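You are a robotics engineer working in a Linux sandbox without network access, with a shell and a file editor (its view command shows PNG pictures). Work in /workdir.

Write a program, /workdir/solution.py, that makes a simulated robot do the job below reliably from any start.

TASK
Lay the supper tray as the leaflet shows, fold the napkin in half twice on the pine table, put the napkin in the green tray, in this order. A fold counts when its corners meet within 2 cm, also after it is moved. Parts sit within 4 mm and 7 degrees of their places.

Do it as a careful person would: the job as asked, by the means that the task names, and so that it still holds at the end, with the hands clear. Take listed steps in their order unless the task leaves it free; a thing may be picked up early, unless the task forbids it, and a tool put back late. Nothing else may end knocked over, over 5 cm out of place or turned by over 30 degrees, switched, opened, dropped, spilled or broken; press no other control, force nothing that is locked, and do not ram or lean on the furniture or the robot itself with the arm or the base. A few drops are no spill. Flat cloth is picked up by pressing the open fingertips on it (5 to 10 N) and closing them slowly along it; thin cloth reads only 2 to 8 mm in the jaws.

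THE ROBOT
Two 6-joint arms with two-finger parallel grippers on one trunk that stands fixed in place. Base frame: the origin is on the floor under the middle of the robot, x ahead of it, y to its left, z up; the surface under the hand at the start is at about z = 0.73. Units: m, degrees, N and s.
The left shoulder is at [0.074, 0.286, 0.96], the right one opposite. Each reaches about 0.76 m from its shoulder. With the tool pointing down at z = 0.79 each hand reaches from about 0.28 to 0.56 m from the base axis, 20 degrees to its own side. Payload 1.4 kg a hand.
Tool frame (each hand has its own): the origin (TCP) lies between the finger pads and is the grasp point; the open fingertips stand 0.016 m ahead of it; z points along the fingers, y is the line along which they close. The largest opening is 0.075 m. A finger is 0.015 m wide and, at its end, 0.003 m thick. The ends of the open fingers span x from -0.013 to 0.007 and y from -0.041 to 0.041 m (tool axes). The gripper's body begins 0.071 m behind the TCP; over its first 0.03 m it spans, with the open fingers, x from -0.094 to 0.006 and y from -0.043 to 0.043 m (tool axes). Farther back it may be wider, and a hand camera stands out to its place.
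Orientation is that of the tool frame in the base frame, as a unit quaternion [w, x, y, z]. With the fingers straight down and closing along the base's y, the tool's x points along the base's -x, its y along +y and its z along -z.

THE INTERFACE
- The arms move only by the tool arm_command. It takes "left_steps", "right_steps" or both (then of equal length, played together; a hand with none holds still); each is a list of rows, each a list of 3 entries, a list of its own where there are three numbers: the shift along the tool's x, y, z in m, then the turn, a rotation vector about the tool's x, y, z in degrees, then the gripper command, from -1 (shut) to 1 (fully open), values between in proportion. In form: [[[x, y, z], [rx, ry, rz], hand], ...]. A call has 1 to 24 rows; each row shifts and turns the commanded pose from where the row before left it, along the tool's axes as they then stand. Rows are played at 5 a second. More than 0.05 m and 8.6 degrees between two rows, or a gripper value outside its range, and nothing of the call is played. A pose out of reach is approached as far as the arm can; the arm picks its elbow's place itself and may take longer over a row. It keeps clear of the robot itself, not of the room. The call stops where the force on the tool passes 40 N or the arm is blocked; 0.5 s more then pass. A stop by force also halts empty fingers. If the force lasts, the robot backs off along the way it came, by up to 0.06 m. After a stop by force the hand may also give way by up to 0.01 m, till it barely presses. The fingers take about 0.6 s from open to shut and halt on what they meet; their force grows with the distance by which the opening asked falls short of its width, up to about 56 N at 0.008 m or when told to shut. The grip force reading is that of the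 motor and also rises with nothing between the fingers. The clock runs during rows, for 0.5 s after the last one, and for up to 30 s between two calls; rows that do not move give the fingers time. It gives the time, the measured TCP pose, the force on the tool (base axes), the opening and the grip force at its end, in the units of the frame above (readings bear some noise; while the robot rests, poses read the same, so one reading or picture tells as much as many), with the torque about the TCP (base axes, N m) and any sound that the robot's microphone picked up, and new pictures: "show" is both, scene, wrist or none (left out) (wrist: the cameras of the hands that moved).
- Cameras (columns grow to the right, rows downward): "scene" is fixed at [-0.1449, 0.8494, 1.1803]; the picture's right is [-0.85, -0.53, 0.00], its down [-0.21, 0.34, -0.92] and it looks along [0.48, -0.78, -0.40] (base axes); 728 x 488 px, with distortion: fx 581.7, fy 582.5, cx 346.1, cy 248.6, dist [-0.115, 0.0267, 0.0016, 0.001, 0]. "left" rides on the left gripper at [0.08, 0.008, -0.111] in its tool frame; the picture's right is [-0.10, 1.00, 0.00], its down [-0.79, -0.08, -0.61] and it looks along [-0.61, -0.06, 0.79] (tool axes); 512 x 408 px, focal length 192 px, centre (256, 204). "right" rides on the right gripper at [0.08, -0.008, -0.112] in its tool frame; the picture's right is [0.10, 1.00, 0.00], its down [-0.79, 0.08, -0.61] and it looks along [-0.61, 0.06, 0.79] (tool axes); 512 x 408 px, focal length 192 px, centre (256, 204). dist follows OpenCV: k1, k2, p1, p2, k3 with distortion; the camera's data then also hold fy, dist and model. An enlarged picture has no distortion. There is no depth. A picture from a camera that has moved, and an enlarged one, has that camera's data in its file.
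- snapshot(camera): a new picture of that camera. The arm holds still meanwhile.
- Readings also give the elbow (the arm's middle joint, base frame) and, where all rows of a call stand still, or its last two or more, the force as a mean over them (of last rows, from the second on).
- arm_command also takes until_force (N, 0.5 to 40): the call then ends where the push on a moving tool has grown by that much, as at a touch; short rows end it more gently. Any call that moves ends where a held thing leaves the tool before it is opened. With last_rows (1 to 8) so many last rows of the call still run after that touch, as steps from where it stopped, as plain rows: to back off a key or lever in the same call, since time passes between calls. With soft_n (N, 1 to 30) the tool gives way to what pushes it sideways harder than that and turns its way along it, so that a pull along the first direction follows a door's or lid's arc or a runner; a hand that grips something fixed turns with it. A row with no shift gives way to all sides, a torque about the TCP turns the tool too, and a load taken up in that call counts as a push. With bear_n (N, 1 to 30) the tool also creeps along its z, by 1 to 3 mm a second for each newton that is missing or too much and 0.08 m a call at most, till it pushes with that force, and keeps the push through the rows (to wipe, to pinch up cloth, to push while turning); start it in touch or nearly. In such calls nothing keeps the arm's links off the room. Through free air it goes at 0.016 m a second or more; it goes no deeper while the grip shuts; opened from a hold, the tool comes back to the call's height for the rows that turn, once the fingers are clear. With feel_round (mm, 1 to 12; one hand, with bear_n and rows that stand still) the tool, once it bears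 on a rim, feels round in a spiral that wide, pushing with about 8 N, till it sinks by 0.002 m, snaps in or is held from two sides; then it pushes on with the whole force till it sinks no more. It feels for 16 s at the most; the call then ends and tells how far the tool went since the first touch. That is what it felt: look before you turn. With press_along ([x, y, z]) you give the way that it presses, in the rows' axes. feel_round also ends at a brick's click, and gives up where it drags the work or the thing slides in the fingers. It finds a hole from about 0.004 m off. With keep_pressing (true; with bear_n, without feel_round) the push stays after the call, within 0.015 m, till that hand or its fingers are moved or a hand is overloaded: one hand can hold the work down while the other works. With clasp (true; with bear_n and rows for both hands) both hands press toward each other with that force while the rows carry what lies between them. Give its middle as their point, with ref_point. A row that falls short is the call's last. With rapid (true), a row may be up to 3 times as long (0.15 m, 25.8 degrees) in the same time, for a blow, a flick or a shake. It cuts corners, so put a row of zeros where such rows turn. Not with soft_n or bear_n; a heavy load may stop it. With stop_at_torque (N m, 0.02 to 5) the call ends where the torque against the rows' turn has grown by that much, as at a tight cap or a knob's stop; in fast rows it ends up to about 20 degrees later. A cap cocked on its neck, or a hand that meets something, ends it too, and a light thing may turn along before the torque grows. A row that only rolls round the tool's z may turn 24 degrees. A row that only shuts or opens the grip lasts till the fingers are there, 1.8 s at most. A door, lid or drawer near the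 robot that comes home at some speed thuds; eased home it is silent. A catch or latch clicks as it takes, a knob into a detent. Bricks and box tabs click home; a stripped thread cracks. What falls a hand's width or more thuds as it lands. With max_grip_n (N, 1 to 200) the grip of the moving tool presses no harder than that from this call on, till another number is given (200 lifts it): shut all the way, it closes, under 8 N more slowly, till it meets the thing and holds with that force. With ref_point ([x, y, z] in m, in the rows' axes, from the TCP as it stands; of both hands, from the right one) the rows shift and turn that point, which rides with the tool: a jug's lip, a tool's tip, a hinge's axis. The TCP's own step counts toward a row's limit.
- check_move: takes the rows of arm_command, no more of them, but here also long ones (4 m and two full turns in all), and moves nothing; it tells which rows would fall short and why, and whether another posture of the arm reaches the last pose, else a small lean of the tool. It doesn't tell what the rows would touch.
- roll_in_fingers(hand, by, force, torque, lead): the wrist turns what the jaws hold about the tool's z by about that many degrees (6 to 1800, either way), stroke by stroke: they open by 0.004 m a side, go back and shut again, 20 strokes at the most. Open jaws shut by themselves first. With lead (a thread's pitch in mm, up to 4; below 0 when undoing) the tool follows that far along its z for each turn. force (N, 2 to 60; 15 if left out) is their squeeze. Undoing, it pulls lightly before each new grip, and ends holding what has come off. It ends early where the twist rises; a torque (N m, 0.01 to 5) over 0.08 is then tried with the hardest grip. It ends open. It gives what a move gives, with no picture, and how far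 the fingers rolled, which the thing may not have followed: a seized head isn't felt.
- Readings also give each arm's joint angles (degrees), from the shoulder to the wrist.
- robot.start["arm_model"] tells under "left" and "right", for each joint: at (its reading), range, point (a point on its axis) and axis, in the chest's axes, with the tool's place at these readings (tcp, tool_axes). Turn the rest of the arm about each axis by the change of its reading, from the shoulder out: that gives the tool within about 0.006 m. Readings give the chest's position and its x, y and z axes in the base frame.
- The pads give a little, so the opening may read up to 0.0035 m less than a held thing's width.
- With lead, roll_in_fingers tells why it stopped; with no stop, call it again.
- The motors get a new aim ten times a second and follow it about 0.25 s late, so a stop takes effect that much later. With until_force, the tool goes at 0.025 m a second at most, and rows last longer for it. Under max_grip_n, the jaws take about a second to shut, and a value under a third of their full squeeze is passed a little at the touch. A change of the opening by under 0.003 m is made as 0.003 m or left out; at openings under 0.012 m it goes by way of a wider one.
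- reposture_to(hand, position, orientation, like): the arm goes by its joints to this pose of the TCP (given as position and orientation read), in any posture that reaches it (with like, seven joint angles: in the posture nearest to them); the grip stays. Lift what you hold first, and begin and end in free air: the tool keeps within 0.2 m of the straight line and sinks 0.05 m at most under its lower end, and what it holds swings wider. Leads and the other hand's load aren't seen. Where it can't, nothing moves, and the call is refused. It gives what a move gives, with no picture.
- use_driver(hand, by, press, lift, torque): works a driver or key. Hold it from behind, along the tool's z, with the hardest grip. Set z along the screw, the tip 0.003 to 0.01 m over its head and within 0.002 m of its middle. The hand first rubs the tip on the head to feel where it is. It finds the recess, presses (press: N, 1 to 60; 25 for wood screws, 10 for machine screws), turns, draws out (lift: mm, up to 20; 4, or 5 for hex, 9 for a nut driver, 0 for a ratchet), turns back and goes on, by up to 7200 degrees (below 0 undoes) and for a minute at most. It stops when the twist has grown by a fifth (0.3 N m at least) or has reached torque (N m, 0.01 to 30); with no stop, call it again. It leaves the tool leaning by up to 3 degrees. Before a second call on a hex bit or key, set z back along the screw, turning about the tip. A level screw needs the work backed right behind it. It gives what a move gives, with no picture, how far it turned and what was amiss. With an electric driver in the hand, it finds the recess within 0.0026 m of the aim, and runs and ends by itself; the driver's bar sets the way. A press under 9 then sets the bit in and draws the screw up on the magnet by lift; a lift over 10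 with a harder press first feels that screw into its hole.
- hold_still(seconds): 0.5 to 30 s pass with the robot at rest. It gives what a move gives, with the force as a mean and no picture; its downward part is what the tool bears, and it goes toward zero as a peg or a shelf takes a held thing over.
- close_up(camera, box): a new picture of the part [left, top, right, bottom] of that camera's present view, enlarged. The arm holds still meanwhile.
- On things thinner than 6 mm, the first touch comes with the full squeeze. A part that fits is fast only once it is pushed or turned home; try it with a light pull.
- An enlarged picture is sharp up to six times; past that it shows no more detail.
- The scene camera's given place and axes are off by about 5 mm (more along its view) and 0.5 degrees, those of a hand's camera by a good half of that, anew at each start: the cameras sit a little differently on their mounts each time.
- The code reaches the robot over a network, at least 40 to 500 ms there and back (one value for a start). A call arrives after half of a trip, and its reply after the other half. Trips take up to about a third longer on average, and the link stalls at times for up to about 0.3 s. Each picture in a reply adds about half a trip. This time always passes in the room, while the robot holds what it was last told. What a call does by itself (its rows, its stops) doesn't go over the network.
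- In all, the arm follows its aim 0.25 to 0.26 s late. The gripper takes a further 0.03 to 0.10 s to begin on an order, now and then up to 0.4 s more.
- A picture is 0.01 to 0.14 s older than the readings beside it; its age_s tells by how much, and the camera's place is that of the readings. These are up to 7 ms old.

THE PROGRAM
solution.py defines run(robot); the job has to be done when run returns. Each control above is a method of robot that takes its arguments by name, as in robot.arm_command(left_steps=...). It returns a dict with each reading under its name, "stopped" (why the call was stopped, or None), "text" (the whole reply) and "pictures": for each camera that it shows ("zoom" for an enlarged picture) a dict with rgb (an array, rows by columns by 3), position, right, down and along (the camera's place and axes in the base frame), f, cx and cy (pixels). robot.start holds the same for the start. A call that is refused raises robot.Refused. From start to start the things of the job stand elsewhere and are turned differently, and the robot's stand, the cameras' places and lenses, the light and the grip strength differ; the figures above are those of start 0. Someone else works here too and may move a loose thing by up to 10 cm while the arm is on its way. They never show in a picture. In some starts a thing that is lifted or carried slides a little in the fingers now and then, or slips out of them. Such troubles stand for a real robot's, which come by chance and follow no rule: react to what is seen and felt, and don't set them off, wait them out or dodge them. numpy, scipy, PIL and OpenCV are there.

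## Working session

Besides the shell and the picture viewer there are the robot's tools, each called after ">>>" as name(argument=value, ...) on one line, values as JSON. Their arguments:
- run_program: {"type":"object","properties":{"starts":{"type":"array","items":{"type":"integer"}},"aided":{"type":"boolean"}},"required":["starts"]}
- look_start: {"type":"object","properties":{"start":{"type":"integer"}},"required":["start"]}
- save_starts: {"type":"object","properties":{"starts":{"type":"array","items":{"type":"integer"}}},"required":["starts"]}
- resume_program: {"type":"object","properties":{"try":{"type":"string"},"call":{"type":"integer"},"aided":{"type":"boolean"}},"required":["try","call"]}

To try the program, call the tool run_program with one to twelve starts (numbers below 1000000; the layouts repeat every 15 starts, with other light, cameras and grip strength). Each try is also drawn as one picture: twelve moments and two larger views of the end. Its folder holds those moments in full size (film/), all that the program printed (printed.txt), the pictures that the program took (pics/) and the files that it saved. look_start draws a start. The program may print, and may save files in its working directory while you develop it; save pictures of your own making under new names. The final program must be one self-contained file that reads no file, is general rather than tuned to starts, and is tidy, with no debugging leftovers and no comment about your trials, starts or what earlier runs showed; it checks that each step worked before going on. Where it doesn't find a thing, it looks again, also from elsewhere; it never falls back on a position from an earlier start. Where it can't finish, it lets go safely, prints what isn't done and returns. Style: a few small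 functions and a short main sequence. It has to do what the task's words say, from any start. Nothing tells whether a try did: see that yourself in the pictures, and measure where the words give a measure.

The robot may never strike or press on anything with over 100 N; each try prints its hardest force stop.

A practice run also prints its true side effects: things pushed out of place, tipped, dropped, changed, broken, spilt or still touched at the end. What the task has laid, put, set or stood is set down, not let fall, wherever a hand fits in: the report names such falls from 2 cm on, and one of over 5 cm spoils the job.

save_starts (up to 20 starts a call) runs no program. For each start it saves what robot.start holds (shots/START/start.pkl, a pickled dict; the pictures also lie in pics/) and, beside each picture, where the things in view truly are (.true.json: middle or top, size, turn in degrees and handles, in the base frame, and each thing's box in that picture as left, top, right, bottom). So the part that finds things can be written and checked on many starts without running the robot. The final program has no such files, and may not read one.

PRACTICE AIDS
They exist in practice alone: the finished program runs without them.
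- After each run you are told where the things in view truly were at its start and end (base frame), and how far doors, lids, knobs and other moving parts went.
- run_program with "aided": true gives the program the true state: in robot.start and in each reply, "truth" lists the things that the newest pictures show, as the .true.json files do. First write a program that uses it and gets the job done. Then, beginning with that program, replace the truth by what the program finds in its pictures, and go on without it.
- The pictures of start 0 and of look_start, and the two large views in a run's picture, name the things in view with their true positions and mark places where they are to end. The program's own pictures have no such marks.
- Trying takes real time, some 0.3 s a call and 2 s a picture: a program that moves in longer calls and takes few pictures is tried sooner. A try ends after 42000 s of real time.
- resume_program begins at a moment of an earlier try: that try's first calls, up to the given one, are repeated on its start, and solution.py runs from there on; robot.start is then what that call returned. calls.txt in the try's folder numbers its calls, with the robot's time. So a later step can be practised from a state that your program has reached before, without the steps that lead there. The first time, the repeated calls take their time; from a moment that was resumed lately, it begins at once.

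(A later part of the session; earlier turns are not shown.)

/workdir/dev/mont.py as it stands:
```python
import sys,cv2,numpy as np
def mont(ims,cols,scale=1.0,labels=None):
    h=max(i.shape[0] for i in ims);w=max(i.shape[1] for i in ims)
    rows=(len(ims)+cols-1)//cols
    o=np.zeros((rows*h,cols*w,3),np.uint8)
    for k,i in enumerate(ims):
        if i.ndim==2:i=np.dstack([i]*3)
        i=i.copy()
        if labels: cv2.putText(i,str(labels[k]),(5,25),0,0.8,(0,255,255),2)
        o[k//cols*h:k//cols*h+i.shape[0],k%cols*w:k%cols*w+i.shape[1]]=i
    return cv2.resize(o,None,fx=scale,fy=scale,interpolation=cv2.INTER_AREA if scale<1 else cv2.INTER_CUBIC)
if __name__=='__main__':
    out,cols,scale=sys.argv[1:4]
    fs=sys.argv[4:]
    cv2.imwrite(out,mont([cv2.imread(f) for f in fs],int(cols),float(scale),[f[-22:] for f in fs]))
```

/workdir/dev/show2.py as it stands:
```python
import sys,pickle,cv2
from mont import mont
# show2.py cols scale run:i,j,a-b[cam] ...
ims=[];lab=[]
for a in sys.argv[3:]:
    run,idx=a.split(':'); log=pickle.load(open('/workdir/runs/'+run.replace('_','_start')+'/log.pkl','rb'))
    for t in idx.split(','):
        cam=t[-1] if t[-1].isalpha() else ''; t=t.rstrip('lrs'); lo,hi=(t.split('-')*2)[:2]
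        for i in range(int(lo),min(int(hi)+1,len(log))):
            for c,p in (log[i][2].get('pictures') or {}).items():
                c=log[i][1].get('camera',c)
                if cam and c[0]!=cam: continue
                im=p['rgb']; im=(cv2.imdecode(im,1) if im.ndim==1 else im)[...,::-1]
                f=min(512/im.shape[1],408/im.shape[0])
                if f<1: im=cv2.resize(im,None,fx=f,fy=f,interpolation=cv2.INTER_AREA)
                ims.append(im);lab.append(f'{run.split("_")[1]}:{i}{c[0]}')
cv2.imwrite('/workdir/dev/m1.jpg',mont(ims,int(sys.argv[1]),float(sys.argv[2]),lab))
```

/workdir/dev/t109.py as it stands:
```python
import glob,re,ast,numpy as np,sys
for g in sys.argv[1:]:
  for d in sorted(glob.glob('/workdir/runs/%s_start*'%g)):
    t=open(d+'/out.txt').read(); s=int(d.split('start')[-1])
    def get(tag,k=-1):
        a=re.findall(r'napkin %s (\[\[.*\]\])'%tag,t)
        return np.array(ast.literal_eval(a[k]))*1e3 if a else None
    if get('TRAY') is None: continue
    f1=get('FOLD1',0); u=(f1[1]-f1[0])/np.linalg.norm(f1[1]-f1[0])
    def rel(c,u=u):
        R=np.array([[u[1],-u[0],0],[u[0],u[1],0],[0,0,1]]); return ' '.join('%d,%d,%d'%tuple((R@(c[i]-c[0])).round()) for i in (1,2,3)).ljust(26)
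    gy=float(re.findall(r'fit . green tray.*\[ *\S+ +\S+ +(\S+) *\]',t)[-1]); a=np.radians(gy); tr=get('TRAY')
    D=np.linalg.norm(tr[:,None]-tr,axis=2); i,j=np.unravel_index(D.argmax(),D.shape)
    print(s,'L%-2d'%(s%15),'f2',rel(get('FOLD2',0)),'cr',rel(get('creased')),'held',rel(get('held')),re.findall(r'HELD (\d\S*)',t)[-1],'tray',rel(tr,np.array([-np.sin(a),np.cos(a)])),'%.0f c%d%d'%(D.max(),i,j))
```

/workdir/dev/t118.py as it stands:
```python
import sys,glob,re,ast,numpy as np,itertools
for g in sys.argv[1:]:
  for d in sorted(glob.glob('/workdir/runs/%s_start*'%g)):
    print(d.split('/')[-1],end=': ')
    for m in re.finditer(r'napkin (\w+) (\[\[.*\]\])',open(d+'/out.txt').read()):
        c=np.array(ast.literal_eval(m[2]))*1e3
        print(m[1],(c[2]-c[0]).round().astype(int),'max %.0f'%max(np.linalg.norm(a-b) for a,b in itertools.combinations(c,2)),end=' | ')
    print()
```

>>> run_program(starts=[335,336,337,338,339,340,341,342,343,344,345,346], aided=true)

```text
start 335: the program ran to its end; ended at 416 s after 315 calls; force stops 0; side effects: none; picture: runs/089_start335/film.png
truly, at the start (base frame, m): rice bowl middle [0.551, -0.182, 0.757], turned -3.0 degrees; relish dish middle [0.693, -0.255, 0.743], turned -23.0 degrees; tea cup middle [0.689, -0.398, 0.759], turned 164.0 degrees; long chopstick middle [0.317, 0.026, 0.747], turned 75.0 degrees; long chopstick middle [0.354, 0.016, 0.747], turned 75.0 degrees; napkin middle [0.565, 0.021, 0.73], its own corners [[0.734, -0.143, 0.731], [0.727, 0.179, 0.731], [0.404, 0.177, 0.731], [0.412, -0.144, 0.731]], 100% lying open; pine table top [0.648, -0.01, 0.73], turned 90.0 degrees; basket top [0.406, 0.296, 0.735], turned -75.0 degrees; chopstick stand middle [0.335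, 0.021, 0.736], turned -105.0 degrees; supper tray middle [0.383, -0.285, 0.742], turned -90.0 degrees; green tray middle [0.406, 0.296, 0.745], turned -75.0 degrees
truly, at the end (base frame, m): rice bowl middle [0.406, -0.207, 0.762], turned -1.0 degrees; relish dish middle [0.413, -0.305, 0.748], turned 36.0 degrees; tea cup middle [0.414, -0.378, 0.764], turned 149.0 degrees; long chopstick middle [0.332, -0.287, 0.753], turned 90.0 degrees; long chopstick middle [0.324, -0.286, 0.753], turned 90.0 degrees; napkin middle [0.397, 0.309, 0.738], its own corners [[0.496, 0.252, 0.737], [0.49, 0.251, 0.738], [0.487, 0.259, 0.74], [0.488, 0.255, 0.736]], 27% lying open; pine table top [0.648, -0.01, 0.73], turned 90.0 degrees; basket top [0.406, 0.296, 0.735], turned -75.0 degrees; chopstick stand middle [0.335, 0.021, 0.736], turned -105.0 degrees; green tray middle [0.406, 0.296, 0.745], turned -75.0 degrees; supper tray middle [0.383, -0.285, 0.742], turned -90.0 degrees

start 336: the program ran to its end; ended at 562 s after 381 calls; force stops 0; side effects: none; picture: runs/089_start336/film.png
truly, at the start (base frame, m): rice bowl middle [0.517, -0.218, 0.757], turned -164.0 degrees; relish dish middle [0.717, -0.376, 0.743], turned 162.0 degrees; tea cup middle [0.495, -0.363, 0.759], turned 15.0 degrees; long chopstick middle [0.286, -0.032, 0.747], turned 96.0 degrees; long chopstick middle [0.324, -0.028, 0.747], turned 96.0 degrees; napkin middle [0.481, -0.026, 0.74], its own corners [[0.608, -0.142, 0.731], [0.602, 0.091, 0.731], [0.378, 0.108, 0.731], [0.386, -0.133, 0.731]], 55% lying open; pine table top [0.598, -0.06, 0.73], turned 90.0 degrees; basket top [0.439, 0.25, 0.735], turned -102.0 degrees; chopstick stand middle [0.305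, -0.03, 0.736], turned -84.0 degrees; supper tray middle [0.333, -0.335, 0.742], turned -90.0 degrees; green tray middle [0.439, 0.25, 0.745], turned -102.0 degrees
truly, at the end (base frame, m): rice bowl middle [0.356, -0.257, 0.762], turned -163.0 degrees; relish dish middle [0.364, -0.352, 0.748], turned -153.0 degrees; tea cup middle [0.363, -0.428, 0.764], turned 15.0 degrees; long chopstick middle [0.272, -0.336, 0.753], turned 90.0 degrees; long chopstick middle [0.281, -0.336, 0.753], turned 89.0 degrees; napkin middle [0.431, 0.258, 0.739], its own corners [[0.498, 0.185, 0.737], [0.501, 0.158, 0.736], [0.495, 0.163, 0.737], [0.495, 0.195, 0.736]], 29% lying open; pine table top [0.598, -0.06, 0.73], turned 90.0 degrees; basket top [0.439, 0.25, 0.735], turned -102.0 degrees; chopstick stand middle [0.305, -0.03, 0.736], turned -84.0 degrees; supper tray middle [0.333, -0.335, 0.742], turned -90.0 degrees; green tray middle [0.439, 0.25, 0.745], turned -102.0 degrees

start 337: the program ran to its end; ended at 426 s after 315 calls; force stops 0; side effects: none; picture: runs/089_start337/film.png
truly, at the start (base frame, m): rice bowl middle [0.62, -0.2, 0.757], turned -170.0 degrees; relish dish middle [0.544, -0.357, 0.743], turned 109.0 degrees; tea cup middle [0.695, -0.385, 0.759], turned 22.0 degrees; long chopstick middle [0.29, 0.008, 0.747], turned 87.0 degrees; long chopstick middle [0.328, 0.005, 0.747], turned 87.0 degrees; napkin middle [0.507, 0.036, 0.731], its own corners [[0.673, -0.132, 0.731], [0.672, 0.191, 0.731], [0.351, 0.195, 0.735], [0.35, -0.124, 0.731]], 100% lying open; pine table top [0.648, -0.01, 0.73], turned 90.0 degrees; basket top [0.482, 0.301, 0.735], turned -89.0 degrees; chopstick stand middle [0.309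, 0.006, 0.736], turned -93.0 degrees; supper tray middle [0.383, -0.285, 0.742], turned -90.0 degrees; green tray middle [0.482, 0.301, 0.745], turned -89.0 degrees
truly, at the end (base frame, m): rice bowl middle [0.405, -0.206, 0.762], turned -171.0 degrees; relish dish middle [0.414, -0.302, 0.748], turned 109.0 degrees; tea cup middle [0.412, -0.378, 0.764], turned 7.0 degrees; long chopstick middle [0.321, -0.283, 0.753], turned 90.0 degrees; long chopstick middle [0.331, -0.283, 0.753], turned 90.0 degrees; napkin middle [0.478, 0.302, 0.738], its own corners [[0.558, 0.219, 0.737], [0.553, 0.22, 0.738], [0.554, 0.235, 0.739], [0.55, 0.224, 0.736]], 26% lying open; pine table top [0.648, -0.01, 0.73], turned 90.0 degrees; basket top [0.482, 0.301, 0.735], turned -89.0 degrees; supper tray middle [0.383, -0.285, 0.742], turned -90.0 degrees; chopstick stand middle [0.309, 0.006, 0.736], turned -93.0 degrees; green tray middle [0.482, 0.301, 0.745], turned -89.0 degrees

start 338: the program ran to its end; ended at 469 s after 337 calls; force stops 0; side effects: none; picture: runs/089_start338/film.png
truly, at the start (base frame, m): rice bowl middle [0.533, -0.195, 0.757], turned -135.0 degrees; relish dish middle [0.445, -0.322, 0.743], turned 145.0 degrees; tea cup middle [0.55, -0.338, 0.759], turned -26.0 degrees; long chopstick middle [0.235, 0.055, 0.747], turned 88.0 degrees; long chopstick middle [0.273, 0.053, 0.747], turned 88.0 degrees; napkin middle [0.487, 0.024, 0.731], its own corners [[0.653, -0.145, 0.731], [0.654, 0.178, 0.731], [0.331, 0.186, 0.731], [0.33, -0.137, 0.731]], 100% lying open; pine table top [0.548, -0.01, 0.73], turned 90.0 degrees; basket top [0.354, 0.319, 0.735], turned -100.0 degrees; supper tray middle [0.283,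 -0.285, 0.742], turned -90.0 degrees; chopstick stand middle [0.254, 0.054, 0.736], turned -92.0 degrees; green tray middle [0.354, 0.319, 0.745], turned -100.0 degrees
truly, at the end (base frame, m): rice bowl middle [0.307, -0.207, 0.762], turned -134.0 degrees; relish dish middle [0.313, -0.301, 0.748], turned 145.0 degrees; tea cup middle [0.314, -0.38, 0.764], turned -25.0 degrees; long chopstick middle [0.223, -0.287, 0.753], turned 90.0 degrees; long chopstick middle [0.233, -0.286, 0.753], turned 90.0 degrees; napkin middle [0.353, 0.318, 0.739], its own corners [[0.425, 0.231, 0.736], [0.424, 0.232, 0.737], [0.434, 0.257, 0.739], [0.413, 0.231, 0.736]], 27% lying open; pine table top [0.548, -0.01, 0.73], turned 90.0 degrees; basket top [0.354, 0.319, 0.735], turned -100.0 degrees; chopstick stand middle [0.254, 0.054, 0.736], turned -92.0 degrees; supper tray middle [0.283, -0.285, 0.742], turned -90.0 degrees; green tray middle [0.354, 0.319, 0.745], turned -100.0 degrees

start 339: the program ran to its end; ended at 440 s after 318 calls; force stops 0; side effects: none; picture: runs/089_start339/film.png
truly, at the start (base frame, m): rice bowl middle [0.616, -0.17, 0.757], turned 131.0 degrees; relish dish middle [0.693, -0.307, 0.743], turned 80.0 degrees; tea cup middle [0.561, -0.358, 0.759], turned -165.0 degrees; long chopstick middle [0.319, 0.01, 0.747], turned 93.0 degrees; long chopstick middle [0.357, 0.012, 0.747], turned 93.0 degrees; napkin middle [0.54, 0.046, 0.732], its own corners [[0.688, -0.137, 0.731], [0.719, 0.184, 0.731], [0.404, 0.191, 0.768], [0.368, -0.093, 0.734]], 100% lying open; pine table top [0.648, -0.01, 0.73], turned 90.0 degrees; basket top [0.452, 0.296, 0.735], turned -90.0 degrees; chopstick stand middle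 [0.338, 0.011, 0.736], turned -87.0 degrees; supper tray middle [0.383, -0.285, 0.742], turned -90.0 degrees; green tray middle [0.452, 0.296, 0.745], turned -90.0 degrees
truly, at the end (base frame, m): rice bowl middle [0.405, -0.209, 0.762], turned 136.0 degrees; relish dish middle [0.414, -0.302, 0.748], turned 171.0 degrees; tea cup middle [0.413, -0.38, 0.764], turned -165.0 degrees; long chopstick middle [0.323, -0.285, 0.753], turned 90.0 degrees; long chopstick middle [0.332, -0.284, 0.753], turned 90.0 degrees; napkin middle [0.45, 0.301, 0.738], its own corners [[0.531, 0.218, 0.736], [0.524, 0.22, 0.738], [0.523, 0.229, 0.739], [0.523, 0.226, 0.736]], 27% lying open; pine table top [0.648, -0.01, 0.73], turned 90.0 degrees; basket top [0.452, 0.296, 0.735], turned -90.0 degrees; chopstick stand middle [0.338, 0.011, 0.736], turned -87.0 degrees; supper tray middle [0.383, -0.285, 0.742], turned -90.0 degrees; green tray middle [0.452, 0.296, 0.745], turned -90.0 degrees

start 340: the program ran to its end; ended at 429 s after 311 calls; force stops 0; side effects: none; picture: runs/089_start340/film.png
truly, at the start (base frame, m): rice bowl middle [0.601, -0.277, 0.757], turned 127.0 degrees; relish dish middle [0.547, -0.458, 0.743], turned 118.0 degrees; tea cup middle [0.65, -0.457, 0.759], turned 7.0 degrees; long chopstick middle [0.338, -0.084, 0.747], turned 94.0 degrees; long chopstick middle [0.376, -0.081, 0.747], turned 94.0 degrees; napkin middle [0.521, -0.045, 0.735], its own corners [[0.669, -0.227, 0.731], [0.698, 0.095, 0.731], [0.385, 0.123, 0.751], [0.356, -0.188, 0.741]], 100% lying open; pine table top [0.648, -0.11, 0.73], turned 90.0 degrees; basket top [0.413, 0.197, 0.735], turned -92.0 degrees; supper tray middle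 [0.383, -0.385, 0.742], turned -90.0 degrees; chopstick stand middle [0.357, -0.082, 0.736], turned -86.0 degrees; green tray middle [0.413, 0.197, 0.745], turned -92.0 degrees
truly, at the end (base frame, m): rice bowl middle [0.405, -0.308, 0.762], turned 131.0 degrees; relish dish middle [0.413, -0.403, 0.748], turned 103.0 degrees; tea cup middle [0.413, -0.48, 0.764], turned 13.0 degrees; long chopstick middle [0.322, -0.387, 0.753], turned 89.0 degrees; long chopstick middle [0.332, -0.387, 0.753], turned 90.0 degrees; napkin middle [0.401, 0.202, 0.738], its own corners [[0.487, 0.124, 0.737], [0.479, 0.124, 0.738], [0.473, 0.132, 0.739], [0.483, 0.133, 0.736]], 27% lying open; pine table top [0.648, -0.11, 0.73], turned 90.0 degrees; basket top [0.413, 0.197, 0.735], turned -92.0 degrees; chopstick stand middle [0.357, -0.082, 0.736], turned -86.0 degrees; supper tray middle [0.382, -0.385, 0.742], turned -90.0 degrees; green tray middle [0.413, 0.197, 0.745], turned -92.0 degrees

start 341: the program ran to its end; ended at 364 s after 303 calls; force stops 0; side effects: none; picture: runs/089_start341/film.png
truly, at the start (base frame, m): rice bowl middle [0.57, -0.18, 0.757], turned -69.0 degrees; relish dish middle [0.514, -0.416, 0.743], turned 4.0 degrees; tea cup middle [0.516, -0.33, 0.759], turned -162.0 degrees; long chopstick middle [0.223, 0.01, 0.747], turned 101.0 degrees; long chopstick middle [0.26, 0.017, 0.747], turned 101.0 degrees; napkin middle [0.452, 0.048, 0.73], its own corners [[0.608, -0.129, 0.731], [0.627, 0.193, 0.731], [0.305, 0.218, 0.731], [0.286, -0.104, 0.731]], 100% lying open; pine table top [0.548, -0.01, 0.73], turned 90.0 degrees; basket top [0.296, 0.334, 0.735], turned -92.0 degrees; chopstick stand middle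 [0.242, 0.013, 0.736], turned -79.0 degrees; supper tray middle [0.283, -0.285, 0.742], turned -90.0 degrees; green tray middle [0.296, 0.334, 0.745], turned -92.0 degrees
truly, at the end (base frame, m): rice bowl middle [0.305, -0.208, 0.762], turned -69.0 degrees; relish dish middle [0.312, -0.301, 0.748], turned -56.0 degrees; tea cup middle [0.313, -0.379, 0.764], turned -161.0 degrees; long chopstick middle [0.222, -0.285, 0.753], turned 90.0 degrees; long chopstick middle [0.232, -0.285, 0.753], turned 90.0 degrees; napkin middle [0.286, 0.336, 0.738], its own corners [[0.367, 0.255, 0.736], [0.362, 0.256, 0.738], [0.361, 0.266, 0.739], [0.36, 0.263, 0.736]], 27% lying open; pine table top [0.548, -0.01, 0.73], turned 90.0 degrees; basket top [0.296, 0.334, 0.735], turned -92.0 degrees; chopstick stand middle [0.242, 0.013, 0.736], turned -79.0 degrees; green tray middle [0.296, 0.334, 0.745], turned -92.0 degrees; supper tray middle [0.283, -0.285, 0.742], turned -90.0 degrees

start 342: the program ran to its end; ended at 844 s after 625 calls; force stops 0; side effects: none; picture: runs/089_start342/film.png
truly, at the start (base frame, m): rice bowl middle [0.494, -0.279, 0.757], turned 98.0 degrees; relish dish middle [0.625, -0.34, 0.743], turned -23.0 degrees; tea cup middle [0.429, -0.463, 0.759], turned -127.0 degrees; long chopstick middle [0.204, -0.093, 0.747], turned 101.0 degrees; long chopstick middle [0.241, -0.086, 0.747], turned 101.0 degrees; napkin middle [0.46, -0.045, 0.733], its own corners [[0.608, -0.227, 0.731], [0.638, 0.094, 0.731], [0.33, 0.125, 0.761], [0.288, -0.188, 0.731]], 100% lying open; pine table top [0.548, -0.11, 0.73], turned 90.0 degrees; basket top [0.413, 0.203, 0.735], turned -70.0 degrees; supper tray middle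 [0.283, -0.385, 0.742], turned -90.0 degrees; chopstick stand middle [0.222, -0.09, 0.736], turned -79.0 degrees; green tray middle [0.413, 0.203, 0.745], turned -70.0 degrees
truly, at the end (base frame, m): rice bowl middle [0.306, -0.307, 0.762], turned 99.0 degrees; relish dish middle [0.312, -0.405, 0.748], turned -99.0 degrees; tea cup middle [0.314, -0.48, 0.764], turned -127.0 degrees; long chopstick middle [0.222, -0.383, 0.753], turned 90.0 degrees; long chopstick middle [0.232, -0.383, 0.753], turned 90.0 degrees; napkin middle [0.405, 0.205, 0.739], its own corners [[0.508, 0.158, 0.736], [0.5, 0.156, 0.737], [0.498, 0.164, 0.739], [0.504, 0.165, 0.736]], 27% lying open; pine table top [0.548, -0.11, 0.73], turned 90.0 degrees; basket top [0.413, 0.203, 0.735], turned -70.0 degrees; supper tray middle [0.283, -0.385, 0.742], turned -90.0 degrees; chopstick stand middle [0.222, -0.09, 0.736], turned -79.0 degrees; green tray middle [0.413, 0.203, 0.745], turned -70.0 degrees

start 343: the program ran to its end; ended at 423 s after 371 calls; force stops 0; side effects: none; picture: runs/089_start343/film.png
truly, at the start (base frame, m): rice bowl middle [0.527, -0.175, 0.757], turned 95.0 degrees; relish dish middle [0.569, -0.304, 0.743], turned 71.0 degrees; tea cup middle [0.519, -0.417, 0.759], turned -30.0 degrees; long chopstick middle [0.225, 0.083, 0.747], turned 114.0 degrees; long chopstick middle [0.26, 0.098, 0.747], turned 114.0 degrees; napkin middle [0.453, 0.034, 0.731], its own corners [[0.646, -0.102, 0.731], [0.589, 0.216, 0.731], [0.271, 0.164, 0.731], [0.328, -0.147, 0.741]], 100% lying open; pine table top [0.548, -0.01, 0.73], turned 90.0 degrees; basket top [0.353, 0.321, 0.735], turned -91.0 degrees; chopstick stand middle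 [0.242, 0.091, 0.736], turned -66.0 degrees; supper tray middle [0.283, -0.285, 0.742], turned -90.0 degrees; green tray middle [0.353, 0.321, 0.745], turned -91.0 degrees
truly, at the end (base frame, m): rice bowl middle [0.305, -0.206, 0.762], turned 98.0 degrees; relish dish middle [0.313, -0.303, 0.748], turned 87.0 degrees; tea cup middle [0.314, -0.379, 0.764], turned -34.0 degrees; long chopstick middle [0.22, -0.287, 0.753], turned 90.0 degrees; long chopstick middle [0.231, -0.286, 0.753], turned 90.0 degrees; napkin middle [0.353, 0.331, 0.738], its own corners [[0.432, 0.249, 0.737], [0.426, 0.25, 0.738], [0.428, 0.261, 0.738], [0.429, 0.257, 0.736]], 26% lying open; pine table top [0.548, -0.01, 0.73], turned 90.0 degrees; basket top [0.353, 0.321, 0.735], turned -91.0 degrees; chopstick stand middle [0.242, 0.091, 0.736], turned -66.0 degrees; supper tray middle [0.283, -0.285, 0.742], turned -90.0 degrees; green tray middle [0.353, 0.321, 0.745], turned -91.0 degrees

start 344: the program ran to its end; ended at 415 s after 320 calls; force stops 0; side effects: none; picture: runs/089_start344/film.png
truly, at the start (base frame, m): rice bowl middle [0.632, -0.486, 0.757], turned 58.0 degrees; relish dish middle [0.623, -0.267, 0.743], turned 57.0 degrees; tea cup middle [0.487, -0.494, 0.759], turned -146.0 degrees; long chopstick middle [0.266, -0.039, 0.747], turned 115.0 degrees; long chopstick middle [0.301, -0.023, 0.747], turned 115.0 degrees; napkin middle [0.518, -0.054, 0.731], its own corners [[0.684, -0.222, 0.731], [0.684, 0.1, 0.731], [0.365, 0.099, 0.753], [0.362, -0.216, 0.731]], 100% lying open; pine table top [0.598, -0.11, 0.73], turned 90.0 degrees; basket top [0.373, 0.207, 0.735], turned -82.0 degrees; chopstick stand middle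 [0.284, -0.031, 0.736], turned -65.0 degrees; supper tray middle [0.333, -0.385, 0.742], turned -90.0 degrees; green tray middle [0.373, 0.207, 0.745], turned -82.0 degrees
truly, at the end (base frame, m): rice bowl middle [0.356, -0.306, 0.762], turned 58.0 degrees; relish dish middle [0.361, -0.402, 0.748], turned -18.0 degrees; tea cup middle [0.362, -0.48, 0.764], turned -177.0 degrees; long chopstick middle [0.272, -0.385, 0.753], turned 90.0 degrees; long chopstick middle [0.282, -0.386, 0.753], turned 90.0 degrees; napkin middle [0.369, 0.21, 0.738], its own corners [[0.459, 0.141, 0.737], [0.456, 0.144, 0.738], [0.451, 0.15, 0.739], [0.454, 0.147, 0.736]], 27% lying open; pine table top [0.598, -0.11, 0.73], turned 90.0 degrees; basket top [0.373, 0.207, 0.735], turned -82.0 degrees; chopstick stand middle [0.284, -0.031, 0.736], turned -65.0 degrees; green tray middle [0.373, 0.207, 0.745], turned -82.0 degrees; supper tray middle [0.333, -0.385, 0.742], turned -90.0 degrees

start 345: the program ran to its end; ended at 438 s after 316 calls; force stops 0; side effects: none; picture: runs/089_start345/film.png
truly, at the start (base frame, m): rice bowl middle [0.555, -0.229, 0.757], turned 175.0 degrees; relish dish middle [0.62, -0.396, 0.743], turned 120.0 degrees; tea cup middle [0.498, -0.352, 0.759], turned 41.0 degrees; long chopstick middle [0.271, 0.068, 0.747], turned 75.0 degrees; long chopstick middle [0.308, 0.058, 0.747], turned 75.0 degrees; napkin middle [0.53, 0.02, 0.73], its own corners [[0.693, -0.151, 0.731], [0.698, 0.172, 0.731], [0.376, 0.184, 0.731], [0.37, -0.138, 0.731]], 100% lying open; pine table top [0.598, -0.01, 0.73], turned 90.0 degrees; basket top [0.486, 0.309, 0.735], turned -77.0 degrees; supper tray middle [0.333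, -0.285, 0.742], turned -90.0 degrees; chopstick stand middle [0.29, 0.063, 0.736], turned -105.0 degrees; green tray middle [0.486, 0.309, 0.745], turned -77.0 degrees
truly, at the end (base frame, m): rice bowl middle [0.356, -0.207, 0.762], turned 177.0 degrees; relish dish middle [0.365, -0.302, 0.748], turned -167.0 degrees; tea cup middle [0.363, -0.38, 0.764], turned 41.0 degrees; long chopstick middle [0.274, -0.284, 0.753], turned 90.0 degrees; long chopstick middle [0.283, -0.288, 0.753], turned 90.0 degrees; napkin middle [0.476, 0.329, 0.739], its own corners [[0.574, 0.273, 0.737], [0.566, 0.27, 0.737], [0.567, 0.286, 0.741], [0.57, 0.282, 0.736]], 27% lying open; pine table top [0.598, -0.01, 0.73], turned 90.0 degrees; basket top [0.486, 0.309, 0.735], turned -77.0 degrees; chopstick stand middle [0.29, 0.063, 0.736], turned -105.0 degrees; supper tray middle [0.333, -0.285, 0.742], turned -90.0 degrees; green tray middle [0.486, 0.309, 0.745], turned -77.0 degrees

start 346: the program ran to its end; ended at 434 s after 306 calls; force stops 0; side effects: none; picture: runs/089_start346/film.png
truly, at the start (base frame, m): rice bowl middle [0.477, -0.196, 0.757], turned 130.0 degrees; relish dish middle [0.606, -0.365, 0.743], turned -120.0 degrees; tea cup middle [0.466, -0.363, 0.759], turned 29.0 degrees; long chopstick middle [0.221, 0.05, 0.747], turned 74.0 degrees; long chopstick middle [0.257, 0.04, 0.747], turned 74.0 degrees; napkin middle [0.42, 0.042, 0.734], its own corners [[0.575, -0.134, 0.731], [0.593, 0.187, 0.731], [0.283, 0.211, 0.759], [0.253, -0.107, 0.731]], 100% lying open; pine table top [0.548, -0.01, 0.73], turned 90.0 degrees; basket top [0.294, 0.297, 0.735], turned -102.0 degrees; chopstick stand middle [0.239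, 0.045, 0.736], turned -106.0 degrees; supper tray middle [0.283, -0.285, 0.742], turned -90.0 degrees; green tray middle [0.294, 0.297, 0.745], turned -102.0 degrees
truly, at the end (base frame, m): rice bowl middle [0.306, -0.208, 0.762], turned 131.0 degrees; relish dish middle [0.313, -0.302, 0.748], turned -165.0 degrees; tea cup middle [0.314, -0.378, 0.764], turned 29.0 degrees; long chopstick middle [0.222, -0.286, 0.753], turned 90.0 degrees; long chopstick middle [0.233, -0.287, 0.753], turned 90.0 degrees; napkin middle [0.295, 0.301, 0.738], its own corners [[0.36, 0.205, 0.736], [0.355, 0.208, 0.737], [0.352, 0.219, 0.739], [0.36, 0.216, 0.736]], 27% lying open; pine table top [0.548, -0.01, 0.73], turned 90.0 degrees; basket top [0.294, 0.297, 0.735], turned -102.0 degrees; chopstick stand middle [0.239, 0.045, 0.736], turned -106.0 degrees; green tray middle [0.294, 0.297, 0.745], turned -102.0 degrees; supper tray middle [0.283, -0.285, 0.742], turned -90.0 degrees
```

```bash
cd /workdir/dev; python3 t109.py 089; python3 nap.py 089 | grep 'Trying\|Not done\|=='; python3 t118.py 089 | cut -c1-220
```

```text
335 L5  f2 -4,-4,0 -6,5,3 -7,3,-1     cr -5,-2,1 -7,8,3 -7,3,-1     held -6,-1,1 -6,10,3 -6,4,-1    2.5 tray -6,1,1 -7,9,3 -7,5,-1      12 c02
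336 L6  f2 7,-27,0 -1,-25,1 -3,9,0    cr 8,-26,0 0,-23,1 -4,9,0     held 7,-27,0 0,-23,1 -4,8,0     2.1 tray 9,-26,-1 2,-22,0 -5,9,-1   37 c13
337 L7  f2 -3,-5,0 -5,10,2 -8,4,-1    cr -4,-2,0 -5,14,2 -7,4,-1    held -5,-1,1 -5,16,3 -8,4,-1    1.9 tray -5,1,1 -4,16,2 -8,5,-1     17 c02
338 L8  f2 -6,-5,1 -6,13,4 -11,-7,0   cr -4,-3,1 -2,15,3 -10,-6,0   held -4,-3,1 0,19,3 -10,-5,0    2.0 tray -1,1,1 4,27,3 -12,-2,0     34 c23
339 L9  f2 -8,-7,1 -11,3,3 -8,9,0     cr -9,-4,2 -10,7,3 -8,8,0     held -9,-1,2 -11,10,3 -8,8,0    2.4 tray -7,2,2 -8,11,3 -8,8,0      14 c02
340 L10 f2 -6,-7,1 -15,0,2 -5,9,0     cr -7,-3,2 -13,5,3 -4,9,0     held -7,-2,2 -14,8,3 -4,8,0     2.0 tray -8,0,1 -14,7,2 -4,9,-1     16 c02
341 L11 f2 -4,-5,0 -5,5,2 -7,6,-1     cr -3,-2,0 -4,9,2 -6,6,-1     held -3,-2,0 -5,8,2 -6,5,-1     2.3 tray -5,1,2 -6,11,3 -7,8,0      13 c02
342 L12 f2 -7,-2,2 -7,6,3 0,7,0       cr -8,0,2 -7,9,3 -1,7,0       held -7,-1,2 -7,8,3 0,7,0       2.3 tray -8,1,1 -7,9,3 -1,8,0       12 c02
343 L13 f2 -6,-8,0 -5,4,3 -4,4,-1     cr -5,-3,1 -4,9,3 -3,5,-1     held -5,-3,1 -4,9,3 -3,5,-1     2.4 tray -6,1,1 -4,12,1 -3,8,-1     13 c02
344 L14 f2 -1,0,1 -4,7,3 -2,7,0       cr -2,3,2 -5,12,3 -2,7,0      held -3,3,2 -6,12,3 -3,7,0      2.3 tray -3,3,1 -7,10,2 -4,7,-1     12 c02
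345 L0  f2 -10,-5,1 -4,9,5 0,10,0     cr -9,-3,1 -4,13,5 0,10,0     held -9,-3,1 -2,14,4 -1,10,0    2.4 tray -8,-1,0 -4,14,4 -2,10,-1   17 c12
346 L1  f2 -3,-7,0 -9,4,4 -1,9,0      cr -4,-2,1 -9,12,3 -1,10,0    held -4,-2,0 -9,11,3 -1,10,0    2.0 tray -6,2,1 -11,12,3 -2,11,0    16 c02
== 335 layout 5
== 336 layout 6
      Trying again: the fingers do not hold the two layers neatly
== 337 layout 7
== 338 layout 8
== 339 layout 9
== 340 layout 10
== 341 layout 11
== 342 layout 12
      Trying the first chopstick again: the fingers did not get round the first chopstick
      Trying the first chopstick again: the fingers did not get round the first chopstick
      Trying the first chopstick again: the fingers did not get round the first chopstick
      Trying the first chopstick again: the fingers did not get round the first chopstick
      Trying the second chopstick again: the second chopstick is no longer there
      Trying the first chopstick again: the fingers did not get round the first chopstick
== 343 layout 13
      Trying the second chopstick again: the second chopstick is no longer there
== 344 layout 14
== 345 layout 0
== 346 layout 1
089_start335: seen [-330  320    0] max 460 | seen [-330  321    0] max 460 | gathered [-300  322    0] max 440 | pinched [-289  324    0] max 434 | seen [-57 324  -1] max 329 | FOLD1 [-57 324  -1] max 329 | pressed [-58
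089_start336: seen [-230  250    0] max 340 | seen [-261  351    0] max 440 | seen [-276  358    0] max 452 | seen [-276  358    0] max 452 | gathered [-248  360    0] max 437 | pinched [-244  358    0] max 433 | seen [-
089_start337: seen [-322  327    4] max 459 | seen [-320  330    0] max 460 | seen [-320  330    0] max 460 | gathered [-290  330    0] max 439 | pinched [-280  332    0] max 434 | seen [-56 323   0] max 328 | FOLD1 [-56
089_start338: seen [-322  331    0] max 462 | seen [-324  327    0] max 460 | seen [-324  327    0] max 460 | gathered [-295  325    0] max 439 | pinched [-282  332    0] max 436 | seen [ -8 330   1] max 330 | FOLD1 [ -8
089_start339: seen [-284  328   37] max 447 | seen [-314  327   19] max 454 | seen [-317  331    0] max 458 | seen [-317  331    0] max 458 | gathered [-281  335    0] max 437 | pinched [-286  329    0] max 436 | seen [-
089_start340: seen [-284  350   20] max 451 | seen [-310  339    0] max 459 | seen [-310  339    0] max 459 | gathered [-284  338    0] max 441 | pinched [-273  340    0] max 436 | seen [-61 326   1] max 332 | FOLD1 [-61
089_start341: seen [-303  347    0] max 461 | seen [-318  330    0] max 458 | seen [-318  330    0] max 458 | gathered [-289  332    0] max 440 | pinched [-282  333    0] max 436 | seen [-10 329   0] max 329 | FOLD1 [-10
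089_start342: seen [-278  352   30] max 450 | seen [-316  334    0] max 460 | seen [-316  334    0] max 460 | seen [-321  329    0] max 460 | gathered [-292  328    0] max 439 | pinched [-283  333    0] max 437 | seen [ 
089_start343: seen [-375  266    0] max 460 | seen [-335  314    0] max 459 | seen [-335  314    0] max 459 | gathered [-301  316    0] max 436 | pinched [-295  317    0] max 433 | seen [ -5 329   1] max 329 | FOLD1 [ -5
089_start344: seen [-319  321   22] max 453 | seen [-311  339    0] max 460 | seen [-311  339    0] max 460 | gathered [-278  341    0] max 440 | pinched [-272  341    0] max 436 | seen [-28 328   0] max 329 | FOLD1 [-28
089_start345: seen [-317  335    0] max 461 | seen [-317  335    0] max 461 | seen [-318  331    0] max 459 | gathered [-285  332    0] max 438 | pinched [-288  327    0] max 436 | seen [-34 327   0] max 329 | FOLD1 [-34
089_start346: seen [-292  345   28] max 453 | seen [-334  315    0] max 459 | seen [-334  315    0] max 459 | gathered [-304  315    0] max 438 | pinched [-298  315    0] max 434 | seen [ -6 330   1] max 330 | FOLD1 [ -6
```

```bash
cd /workdir; grep -n "FOLD1" runs/089_start336/out.txt; awk '/napkin FOLD1/{f=1} f' runs/089_start336/out.txt | grep -v "fit \|reaching\|^#.*close_up\|^#.*snapshot" | grep "HELD\|NOTE\|napkin\|Trying\|drift ease" | cut -c1-200 | head -70
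```

```text
530:  napkin FOLD1 [[0.602, -0.31, 0.732], [0.58, 0.009, 0.731], [0.577, 0.017, 0.731], [0.599, -0.301, 0.731]] 0.745 0.53
646:  napkin FOLD1 [[0.598, -0.29, 0.732], [0.573, 0.028, 0.731], [0.567, 0.033, 0.731], [0.596, -0.283, 0.731]] 0.752 0.51
  napkin FOLD1 [[0.602, -0.31, 0.732], [0.58, 0.009, 0.731], [0.577, 0.017, 0.731], [0.599, -0.301, 0.731]] 0.745 0.53
   NOTE ends [-142.    3.]
   NOTE above [ 3. -0.  6.]
   drift ease [ 1.3 -0.9 -0.4][ 0.2  0.2 -0.3]
   NOTE above [ 2. -2. -1.]
   drift ease [ 2.5 -1.4 -0.2][ 0.1  0.1 -0.4]
   NOTE above [ 3. -0.  1.]
   drift ease [-1.3 -2.1  0.6][-0.   1.  -0.3]
   NOTE above [ 1. -2. -0.]
   drift ease [-0.1 -1.8  1.3][-0.1  0.5 -0.3]
  napkin pressed [[0.602, -0.31, 0.732], [0.578, 0.01, 0.731], [0.576, 0.017, 0.731], [0.599, -0.301, 0.731]] 0.743 0.53
   NOTE end -4 -1
   NOTE above [ 2. -2. -1.]
   drift ease [0.1 1.6 0. ][ 0.5 -0.1 -0.1]
   HELD [9.4] [6.2]
  napkin scooped [[0.601, -0.303, 0.732], [0.565, 0.001, 0.765], [0.559, 0.022, 0.731], [0.598, -0.295, 0.731]] 0.765 0.51
   NOTE end -5 -2
   NOTE above [ 4. -1.  2.]
   drift ease [0.8 0.9 0. ][ 0.2 -0.1 -0.1]
   HELD [8.1] [8.7]
  napkin scooped [[0.599, -0.296, 0.732], [0.558, 0.016, 0.734], [0.557, 0.023, 0.731], [0.597, -0.288, 0.731]] 0.761 0.5
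   NOTE end -2 4
   NOTE above [ 2. -3.  1.]
   drift ease [0.7 1.3 0. ][ 0.4 -0.2 -0. ]
   HELD [8.1] [7.7]
  napkin scooped [[0.598, -0.29, 0.732], [0.558, 0.023, 0.733], [0.555, 0.028, 0.731], [0.596, -0.283, 0.731]] 0.757 0.49
Trying again: the fingers do not hold the two layers neatly
  napkin seen [[0.598, -0.29, 0.732], [0.573, 0.028, 0.731], [0.567, 0.033, 0.731], [0.596, -0.283, 0.731]] 0.752 0.51
  napkin FOLD1 [[0.598, -0.29, 0.732], [0.573, 0.028, 0.731], [0.567, 0.033, 0.731], [0.596, -0.283, 0.731]] 0.752 0.51
   NOTE ends [-142.    6.]
   NOTE above [ 2. -2.  4.]
   drift ease [-1.8 -2.7 -1.2][-0.3  0.3 -0.4]
   NOTE above [ 1. -2.  1.]
   drift ease [ 0.3 -1.7 -1. ][ 0.1  0.5 -0.3]
   NOTE above [ 1. -0.  2.]
   drift ease [-0.4 -0.6 -0. ][ 0.1  0.4 -0.2]
   NOTE above [ 1. -0.  2.]
   drift ease [ 0.3 -1.3 -0.1][ 0.1  0.4 -0.3]
  napkin pressed [[0.598, -0.29, 0.732], [0.573, 0.028, 0.731], [0.567, 0.034, 0.731], [0.596, -0.283, 0.731]] 0.75 0.52
   NOTE end -8 -13
   NOTE above [-3. -3. -7.]
   drift ease [0.2 1.9 0.3][ 0.6 -0.   0. ]
   HELD [8.3] [7.6]
  napkin scooped [[0.597, -0.284, 0.732], [0.555, 0.029, 0.733], [0.555, 0.035, 0.731], [0.595, -0.278, 0.731]] 0.757 0.5
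   NOTE end -2 6
   NOTE above [ 2. -3.  4.]
   drift ease [0.7 1.6 0.1][ 0.3 -0.1 -0.1]
   HELD [2.1] [8.7]
  napkin scooped [[0.597, -0.28, 0.732], [0.552, 0.031, 0.734], [0.551, 0.036, 0.731], [0.594, -0.274, 0.731]] 0.758 0.48
   NOTE end -3 11
  napkin down [[0.597, -0.284, 0.732], [0.571, -0.209, 0.746], [0.584, -0.216, 0.736], [0.593, -0.276, 0.731]] 0.779 0.26
   NOTE ends [-37. 144.]
   NOTE gaps []
  napkin wings [[0.597, -0.285, 0.731], [0.606, -0.311, 0.731], [0.599, -0.31, 0.735], [0.593, -0.276, 0.731]] 0.751 0.29
   drift ease [-2.4 -1.9 -1.3][ 0.1  0.5 -0.1]
  napkin seen [[0.597, -0.285, 0.731], [0.606, -0.311, 0.731], [0.598, -0.31, 0.732], [0.593, -0.276, 0.731]] 0.751 0.3
  napkin FOLD2 [[0.597, -0.285, 0.731], [0.606, -0.311, 0.731], [0.598, -0.31, 0.732], [0.593, -0.276, 0.731]] 0.751 0.3
   NOTE ends [-164.    8.]
   NOTE above [ 2. -2.  3.]
   drift ease [ 2.  -1.3 -0.6][-0.  -0.  -0.3]
   NOTE above [-1. -0.  3.]
   drift ease [-2.3 -1.2 -2. ][ 0.2  0.4 -0.3]
   NOTE above [ 1. -3.  1.]
   drift ease [ 0.5 -1.4 -1.8][ 0.   0.2 -0.3]
  napkin creased [[0.597, -0.279, 0.731], [0.607, -0.304, 0.731], [0.599, -0.302, 0.732], [0.592, -0.27, 0.731]] 0.754 0.3
   NOTE more 8
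   NOTE ends [-166.   16.]
   NOTE above [4. 2. 3.]
   HELD 2.1
  napkin held [[0.597, -0.279, 0.731], [0.606, -0.305, 0.731], [0.599, -0.302, 0.732], [0.592, -0.271, 0.731]] 0.759 0.29
```

```bash
cd /workdir; awk '/napkin FOLD1/{f=1} f' runs/089_start338/out.txt | grep -v "fit \|reaching\|^#.*close_up\|^#.*snapshot" | grep "HELD\|NOTE\|napkin\|Trying" | cut -c1-200 | head -40; grep -n "close_up\|snapshot" runs/089_start338/out.txt | tail -22 | cut -c1-100
```

```text
  napkin FOLD1 [[0.55, -0.296, 0.731], [0.547, 0.025, 0.733], [0.542, 0.034, 0.732], [0.551, -0.288, 0.731]] 0.744 0.53
   NOTE ends [-143.    3.]
   NOTE above [0. 0. 3.]
   NOTE above [-1. -1.  2.]
   NOTE above [-1. -0.  0.]
   NOTE above [ 0. -1.  2.]
  napkin pressed [[0.55, -0.296, 0.731], [0.545, 0.026, 0.733], [0.542, 0.034, 0.732], [0.551, -0.288, 0.731]] 0.744 0.53
   NOTE end -1 1
   NOTE above [1. 2. 3.]
   HELD [9.9] [5.7]
  napkin scooped [[0.549, -0.289, 0.731], [0.532, 0.028, 0.753], [0.529, 0.041, 0.732], [0.551, -0.281, 0.731]] 0.761 0.5
   NOTE end -12 -2
   NOTE above [1. 0. 5.]
   HELD [10.4] [7.3]
  napkin scooped [[0.549, -0.282, 0.731], [0.529, 0.023, 0.767], [0.526, 0.043, 0.747], [0.55, -0.275, 0.731]] 0.767 0.5
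   NOTE end -12 8
   NOTE above [ 3. -1.  5.]
   HELD [2.9] [7.0]
  napkin scooped [[0.558, -0.258, 0.731], [0.512, 0.048, 0.731], [0.518, 0.048, 0.731], [0.546, -0.267, 0.731]] 0.759 0.48
   NOTE end 0 35
  napkin down [[0.557, -0.26, 0.731], [0.516, -0.178, 0.751], [0.524, -0.18, 0.745], [0.546, -0.267, 0.731]] 0.777 0.27
   NOTE ends [ -6. 158.]
   NOTE gaps []
  napkin wings [[0.557, -0.26, 0.731], [0.552, -0.265, 0.732], [0.551, -0.247, 0.735], [0.546, -0.267, 0.731]] 0.757 0.27
  napkin seen [[0.557, -0.26, 0.731], [0.551, -0.265, 0.732], [0.551, -0.247, 0.735], [0.546, -0.267, 0.731]] 0.756 0.27
  napkin FOLD2 [[0.557, -0.26, 0.731], [0.551, -0.265, 0.732], [0.551, -0.247, 0.735], [0.546, -0.267, 0.731]] 0.756 0.27
   NOTE ends [-160.    0.]
   NOTE above [-1. -2. -2.]
   NOTE above [ 3. -2.  4.]
   NOTE above [2. 0. 3.]
  napkin creased [[0.558, -0.256, 0.731], [0.554, -0.259, 0.732], [0.556, -0.241, 0.734], [0.548, -0.262, 0.731]] 0.753 0.26
   NOTE more 8
   NOTE ends [-156.   12.]
   NOTE above [ 3. -1.  5.]
   HELD 0.0
  napkin held [[0.557, -0.264, 0.731], [0.553, -0.268, 0.732], [0.555, -0.25, 0.734], [0.546, -0.271, 0.731]] 0.753 0.26
   NOTE ends [-166.    0.]
   NOTE above [-0.  1.  0.]
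   HELD 2.0
  napkin held [[0.555, -0.279, 0.731], [0.551, -0.282, 0.732], [0.555, -0.26, 0.734], [0.545, -0.284, 0.731]] 0.755 0.26
416:#206 close_up {'camera': 'right', 'box': [186, 0, 369, 139]}
419:#207 close_up {'camera': 'right', 'box': [182, 0, 361, 146]}
548:#242 close_up {'camera': 'right', 'box': [126, 70, 386, 278]}
552:#245 close_up {'camera': 'right', 'box': [126, 70, 386, 278]}
557:#248 close_up {'camera': 'right', 'box': [126, 70, 386, 278]}
558:#249 snapshot {'camera': 'right'}
568:#255 close_up {'camera': 'right', 'box': [126, 70, 386, 278]}
572:#258 close_up {'camera': 'right', 'box': [126, 70, 386, 278]}
577:#261 close_up {'camera': 'right', 'box': [126, 70, 386, 278]}
578:#262 snapshot {'camera': 'right'}
588:#268 close_up {'camera': 'right', 'box': [126, 70, 386, 278]}
592:#271 close_up {'camera': 'right', 'box': [126, 70, 386, 278]}
595:#273 close_up {'camera': 'right', 'box': [126, 70, 386, 278]}
596:#274 snapshot {'camera': 'right'}
628:#286 close_up {'camera': 'scene', 'box': [262, 166, 369, 238]}
672:#302 close_up {'camera': 'scene', 'box': [250, 183, 345, 247]}
683:#307 close_up {'camera': 'left', 'box': [126, 70, 386, 278]}
685:#309 close_up {'camera': 'left', 'box': [126, 70, 386, 278]}
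699:#316 close_up {'camera': 'left', 'box': [126, 70, 386, 278]}
701:#318 close_up {'camera': 'left', 'box': [126, 70, 386, 278]}
715:#330 close_up {'camera': 'scene', 'box': [147, 271, 336, 397]}
728:#337 close_up {'camera': 'scene', 'box': [171, 283, 327, 387]}
```

```bash
cd /workdir/dev; for r in 058 076 079 089; do for d in ../runs/${r}_start*; do s=${d##*start}; echo -n "$s L$((s%15)): "; awk '/napkin FOLD1/{f=1} /napkin down/{f=0} f' $d/out.txt | grep "HELD" | tr -d '\n' | sed 's/   HELD//g'; echo -n " | "; done; echo; done; python3 show2.py 4 1 089_338:242,245,248,249,255,258,261,262
```

```text
230 L5:  [2.6] [5.0] | 231 L6:  [2.1] [6.1] | 234 L9:  [1.6] [8.6] [2.4] [14.2] | 235 L10:  [2.7] [6.5] | 237 L12:  [6.8] [5.0] [3.0] [8.4] | 242 L2:  [2.2] [9.5] | 244 L4:  [2.0] [9.4] [2.0] [7.9] | 245 L5:  [3.2] [5.7] | 246 L6:  | 250 L10:  [1.5] [8.7] [2.3] [7.4] | 257 L2:  [2.4] [8.1] | 259 L4:  | 
260 L5:  [2.8] [5.7] | 261 L6:  [2.6] [6.4] | 264 L9:  [2.7] [8.4] | 265 L10:  [7.8] [6.3] [2.4] [6.6] | 272 L2:  [3.2] [6.5] | 274 L4:  | 275 L5:  [2.8] [6.0] | 276 L6:  [2.8] [7.3] | 279 L9:  [7.2] [4.9] [2.9] [13.6] | 280 L10:  [2.7] [5.7] | 287 L2:  [2.7] [7.2] | 289 L4:  | 
290 L5:  | 291 L6:  [2.6] [7.0] | 292 L7:  [2.7] [9.4] | 294 L9:  [3.0] [5.2] | 295 L10:  [2.5] [6.6] | 296 L11:  [2.6] [4.5] | 299 L14:  [2.7] [7.6] | 304 L4:  [1.6] [5.4] [9.5] [6.0] [2.1] [7.8] | 309 L9:  [2.5] [9.2] | 310 L10:  | 319 L4:  [2.4] [7.6] | 334 L4:  [2.5] [8.4] | 
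335 L5:  [2.5] [8.3] | 336 L6:  [9.4] [6.2] [8.1] [8.7] [8.1] [7.7] [8.3] [7.6] [2.1] [8.7] | 337 L7:  [2.2] [14.1] | 338 L8:  [9.9] [5.7] [10.4] [7.3] [2.9] [7.0] | 339 L9:  [3.0] [5.2] | 340 L10:  [2.5] [5.9] | 341 L11:  [2.3] [7.7] | 342 L12:  [2.5] [7.7] | 343 L13:  [2.4] [7.0] | 344 L14:  [9.9] [4.3] [2.3] [9.4] | 345 L0:  [2.4] [8.3] | 346 L1:  [2.7] [6.8] | 
```

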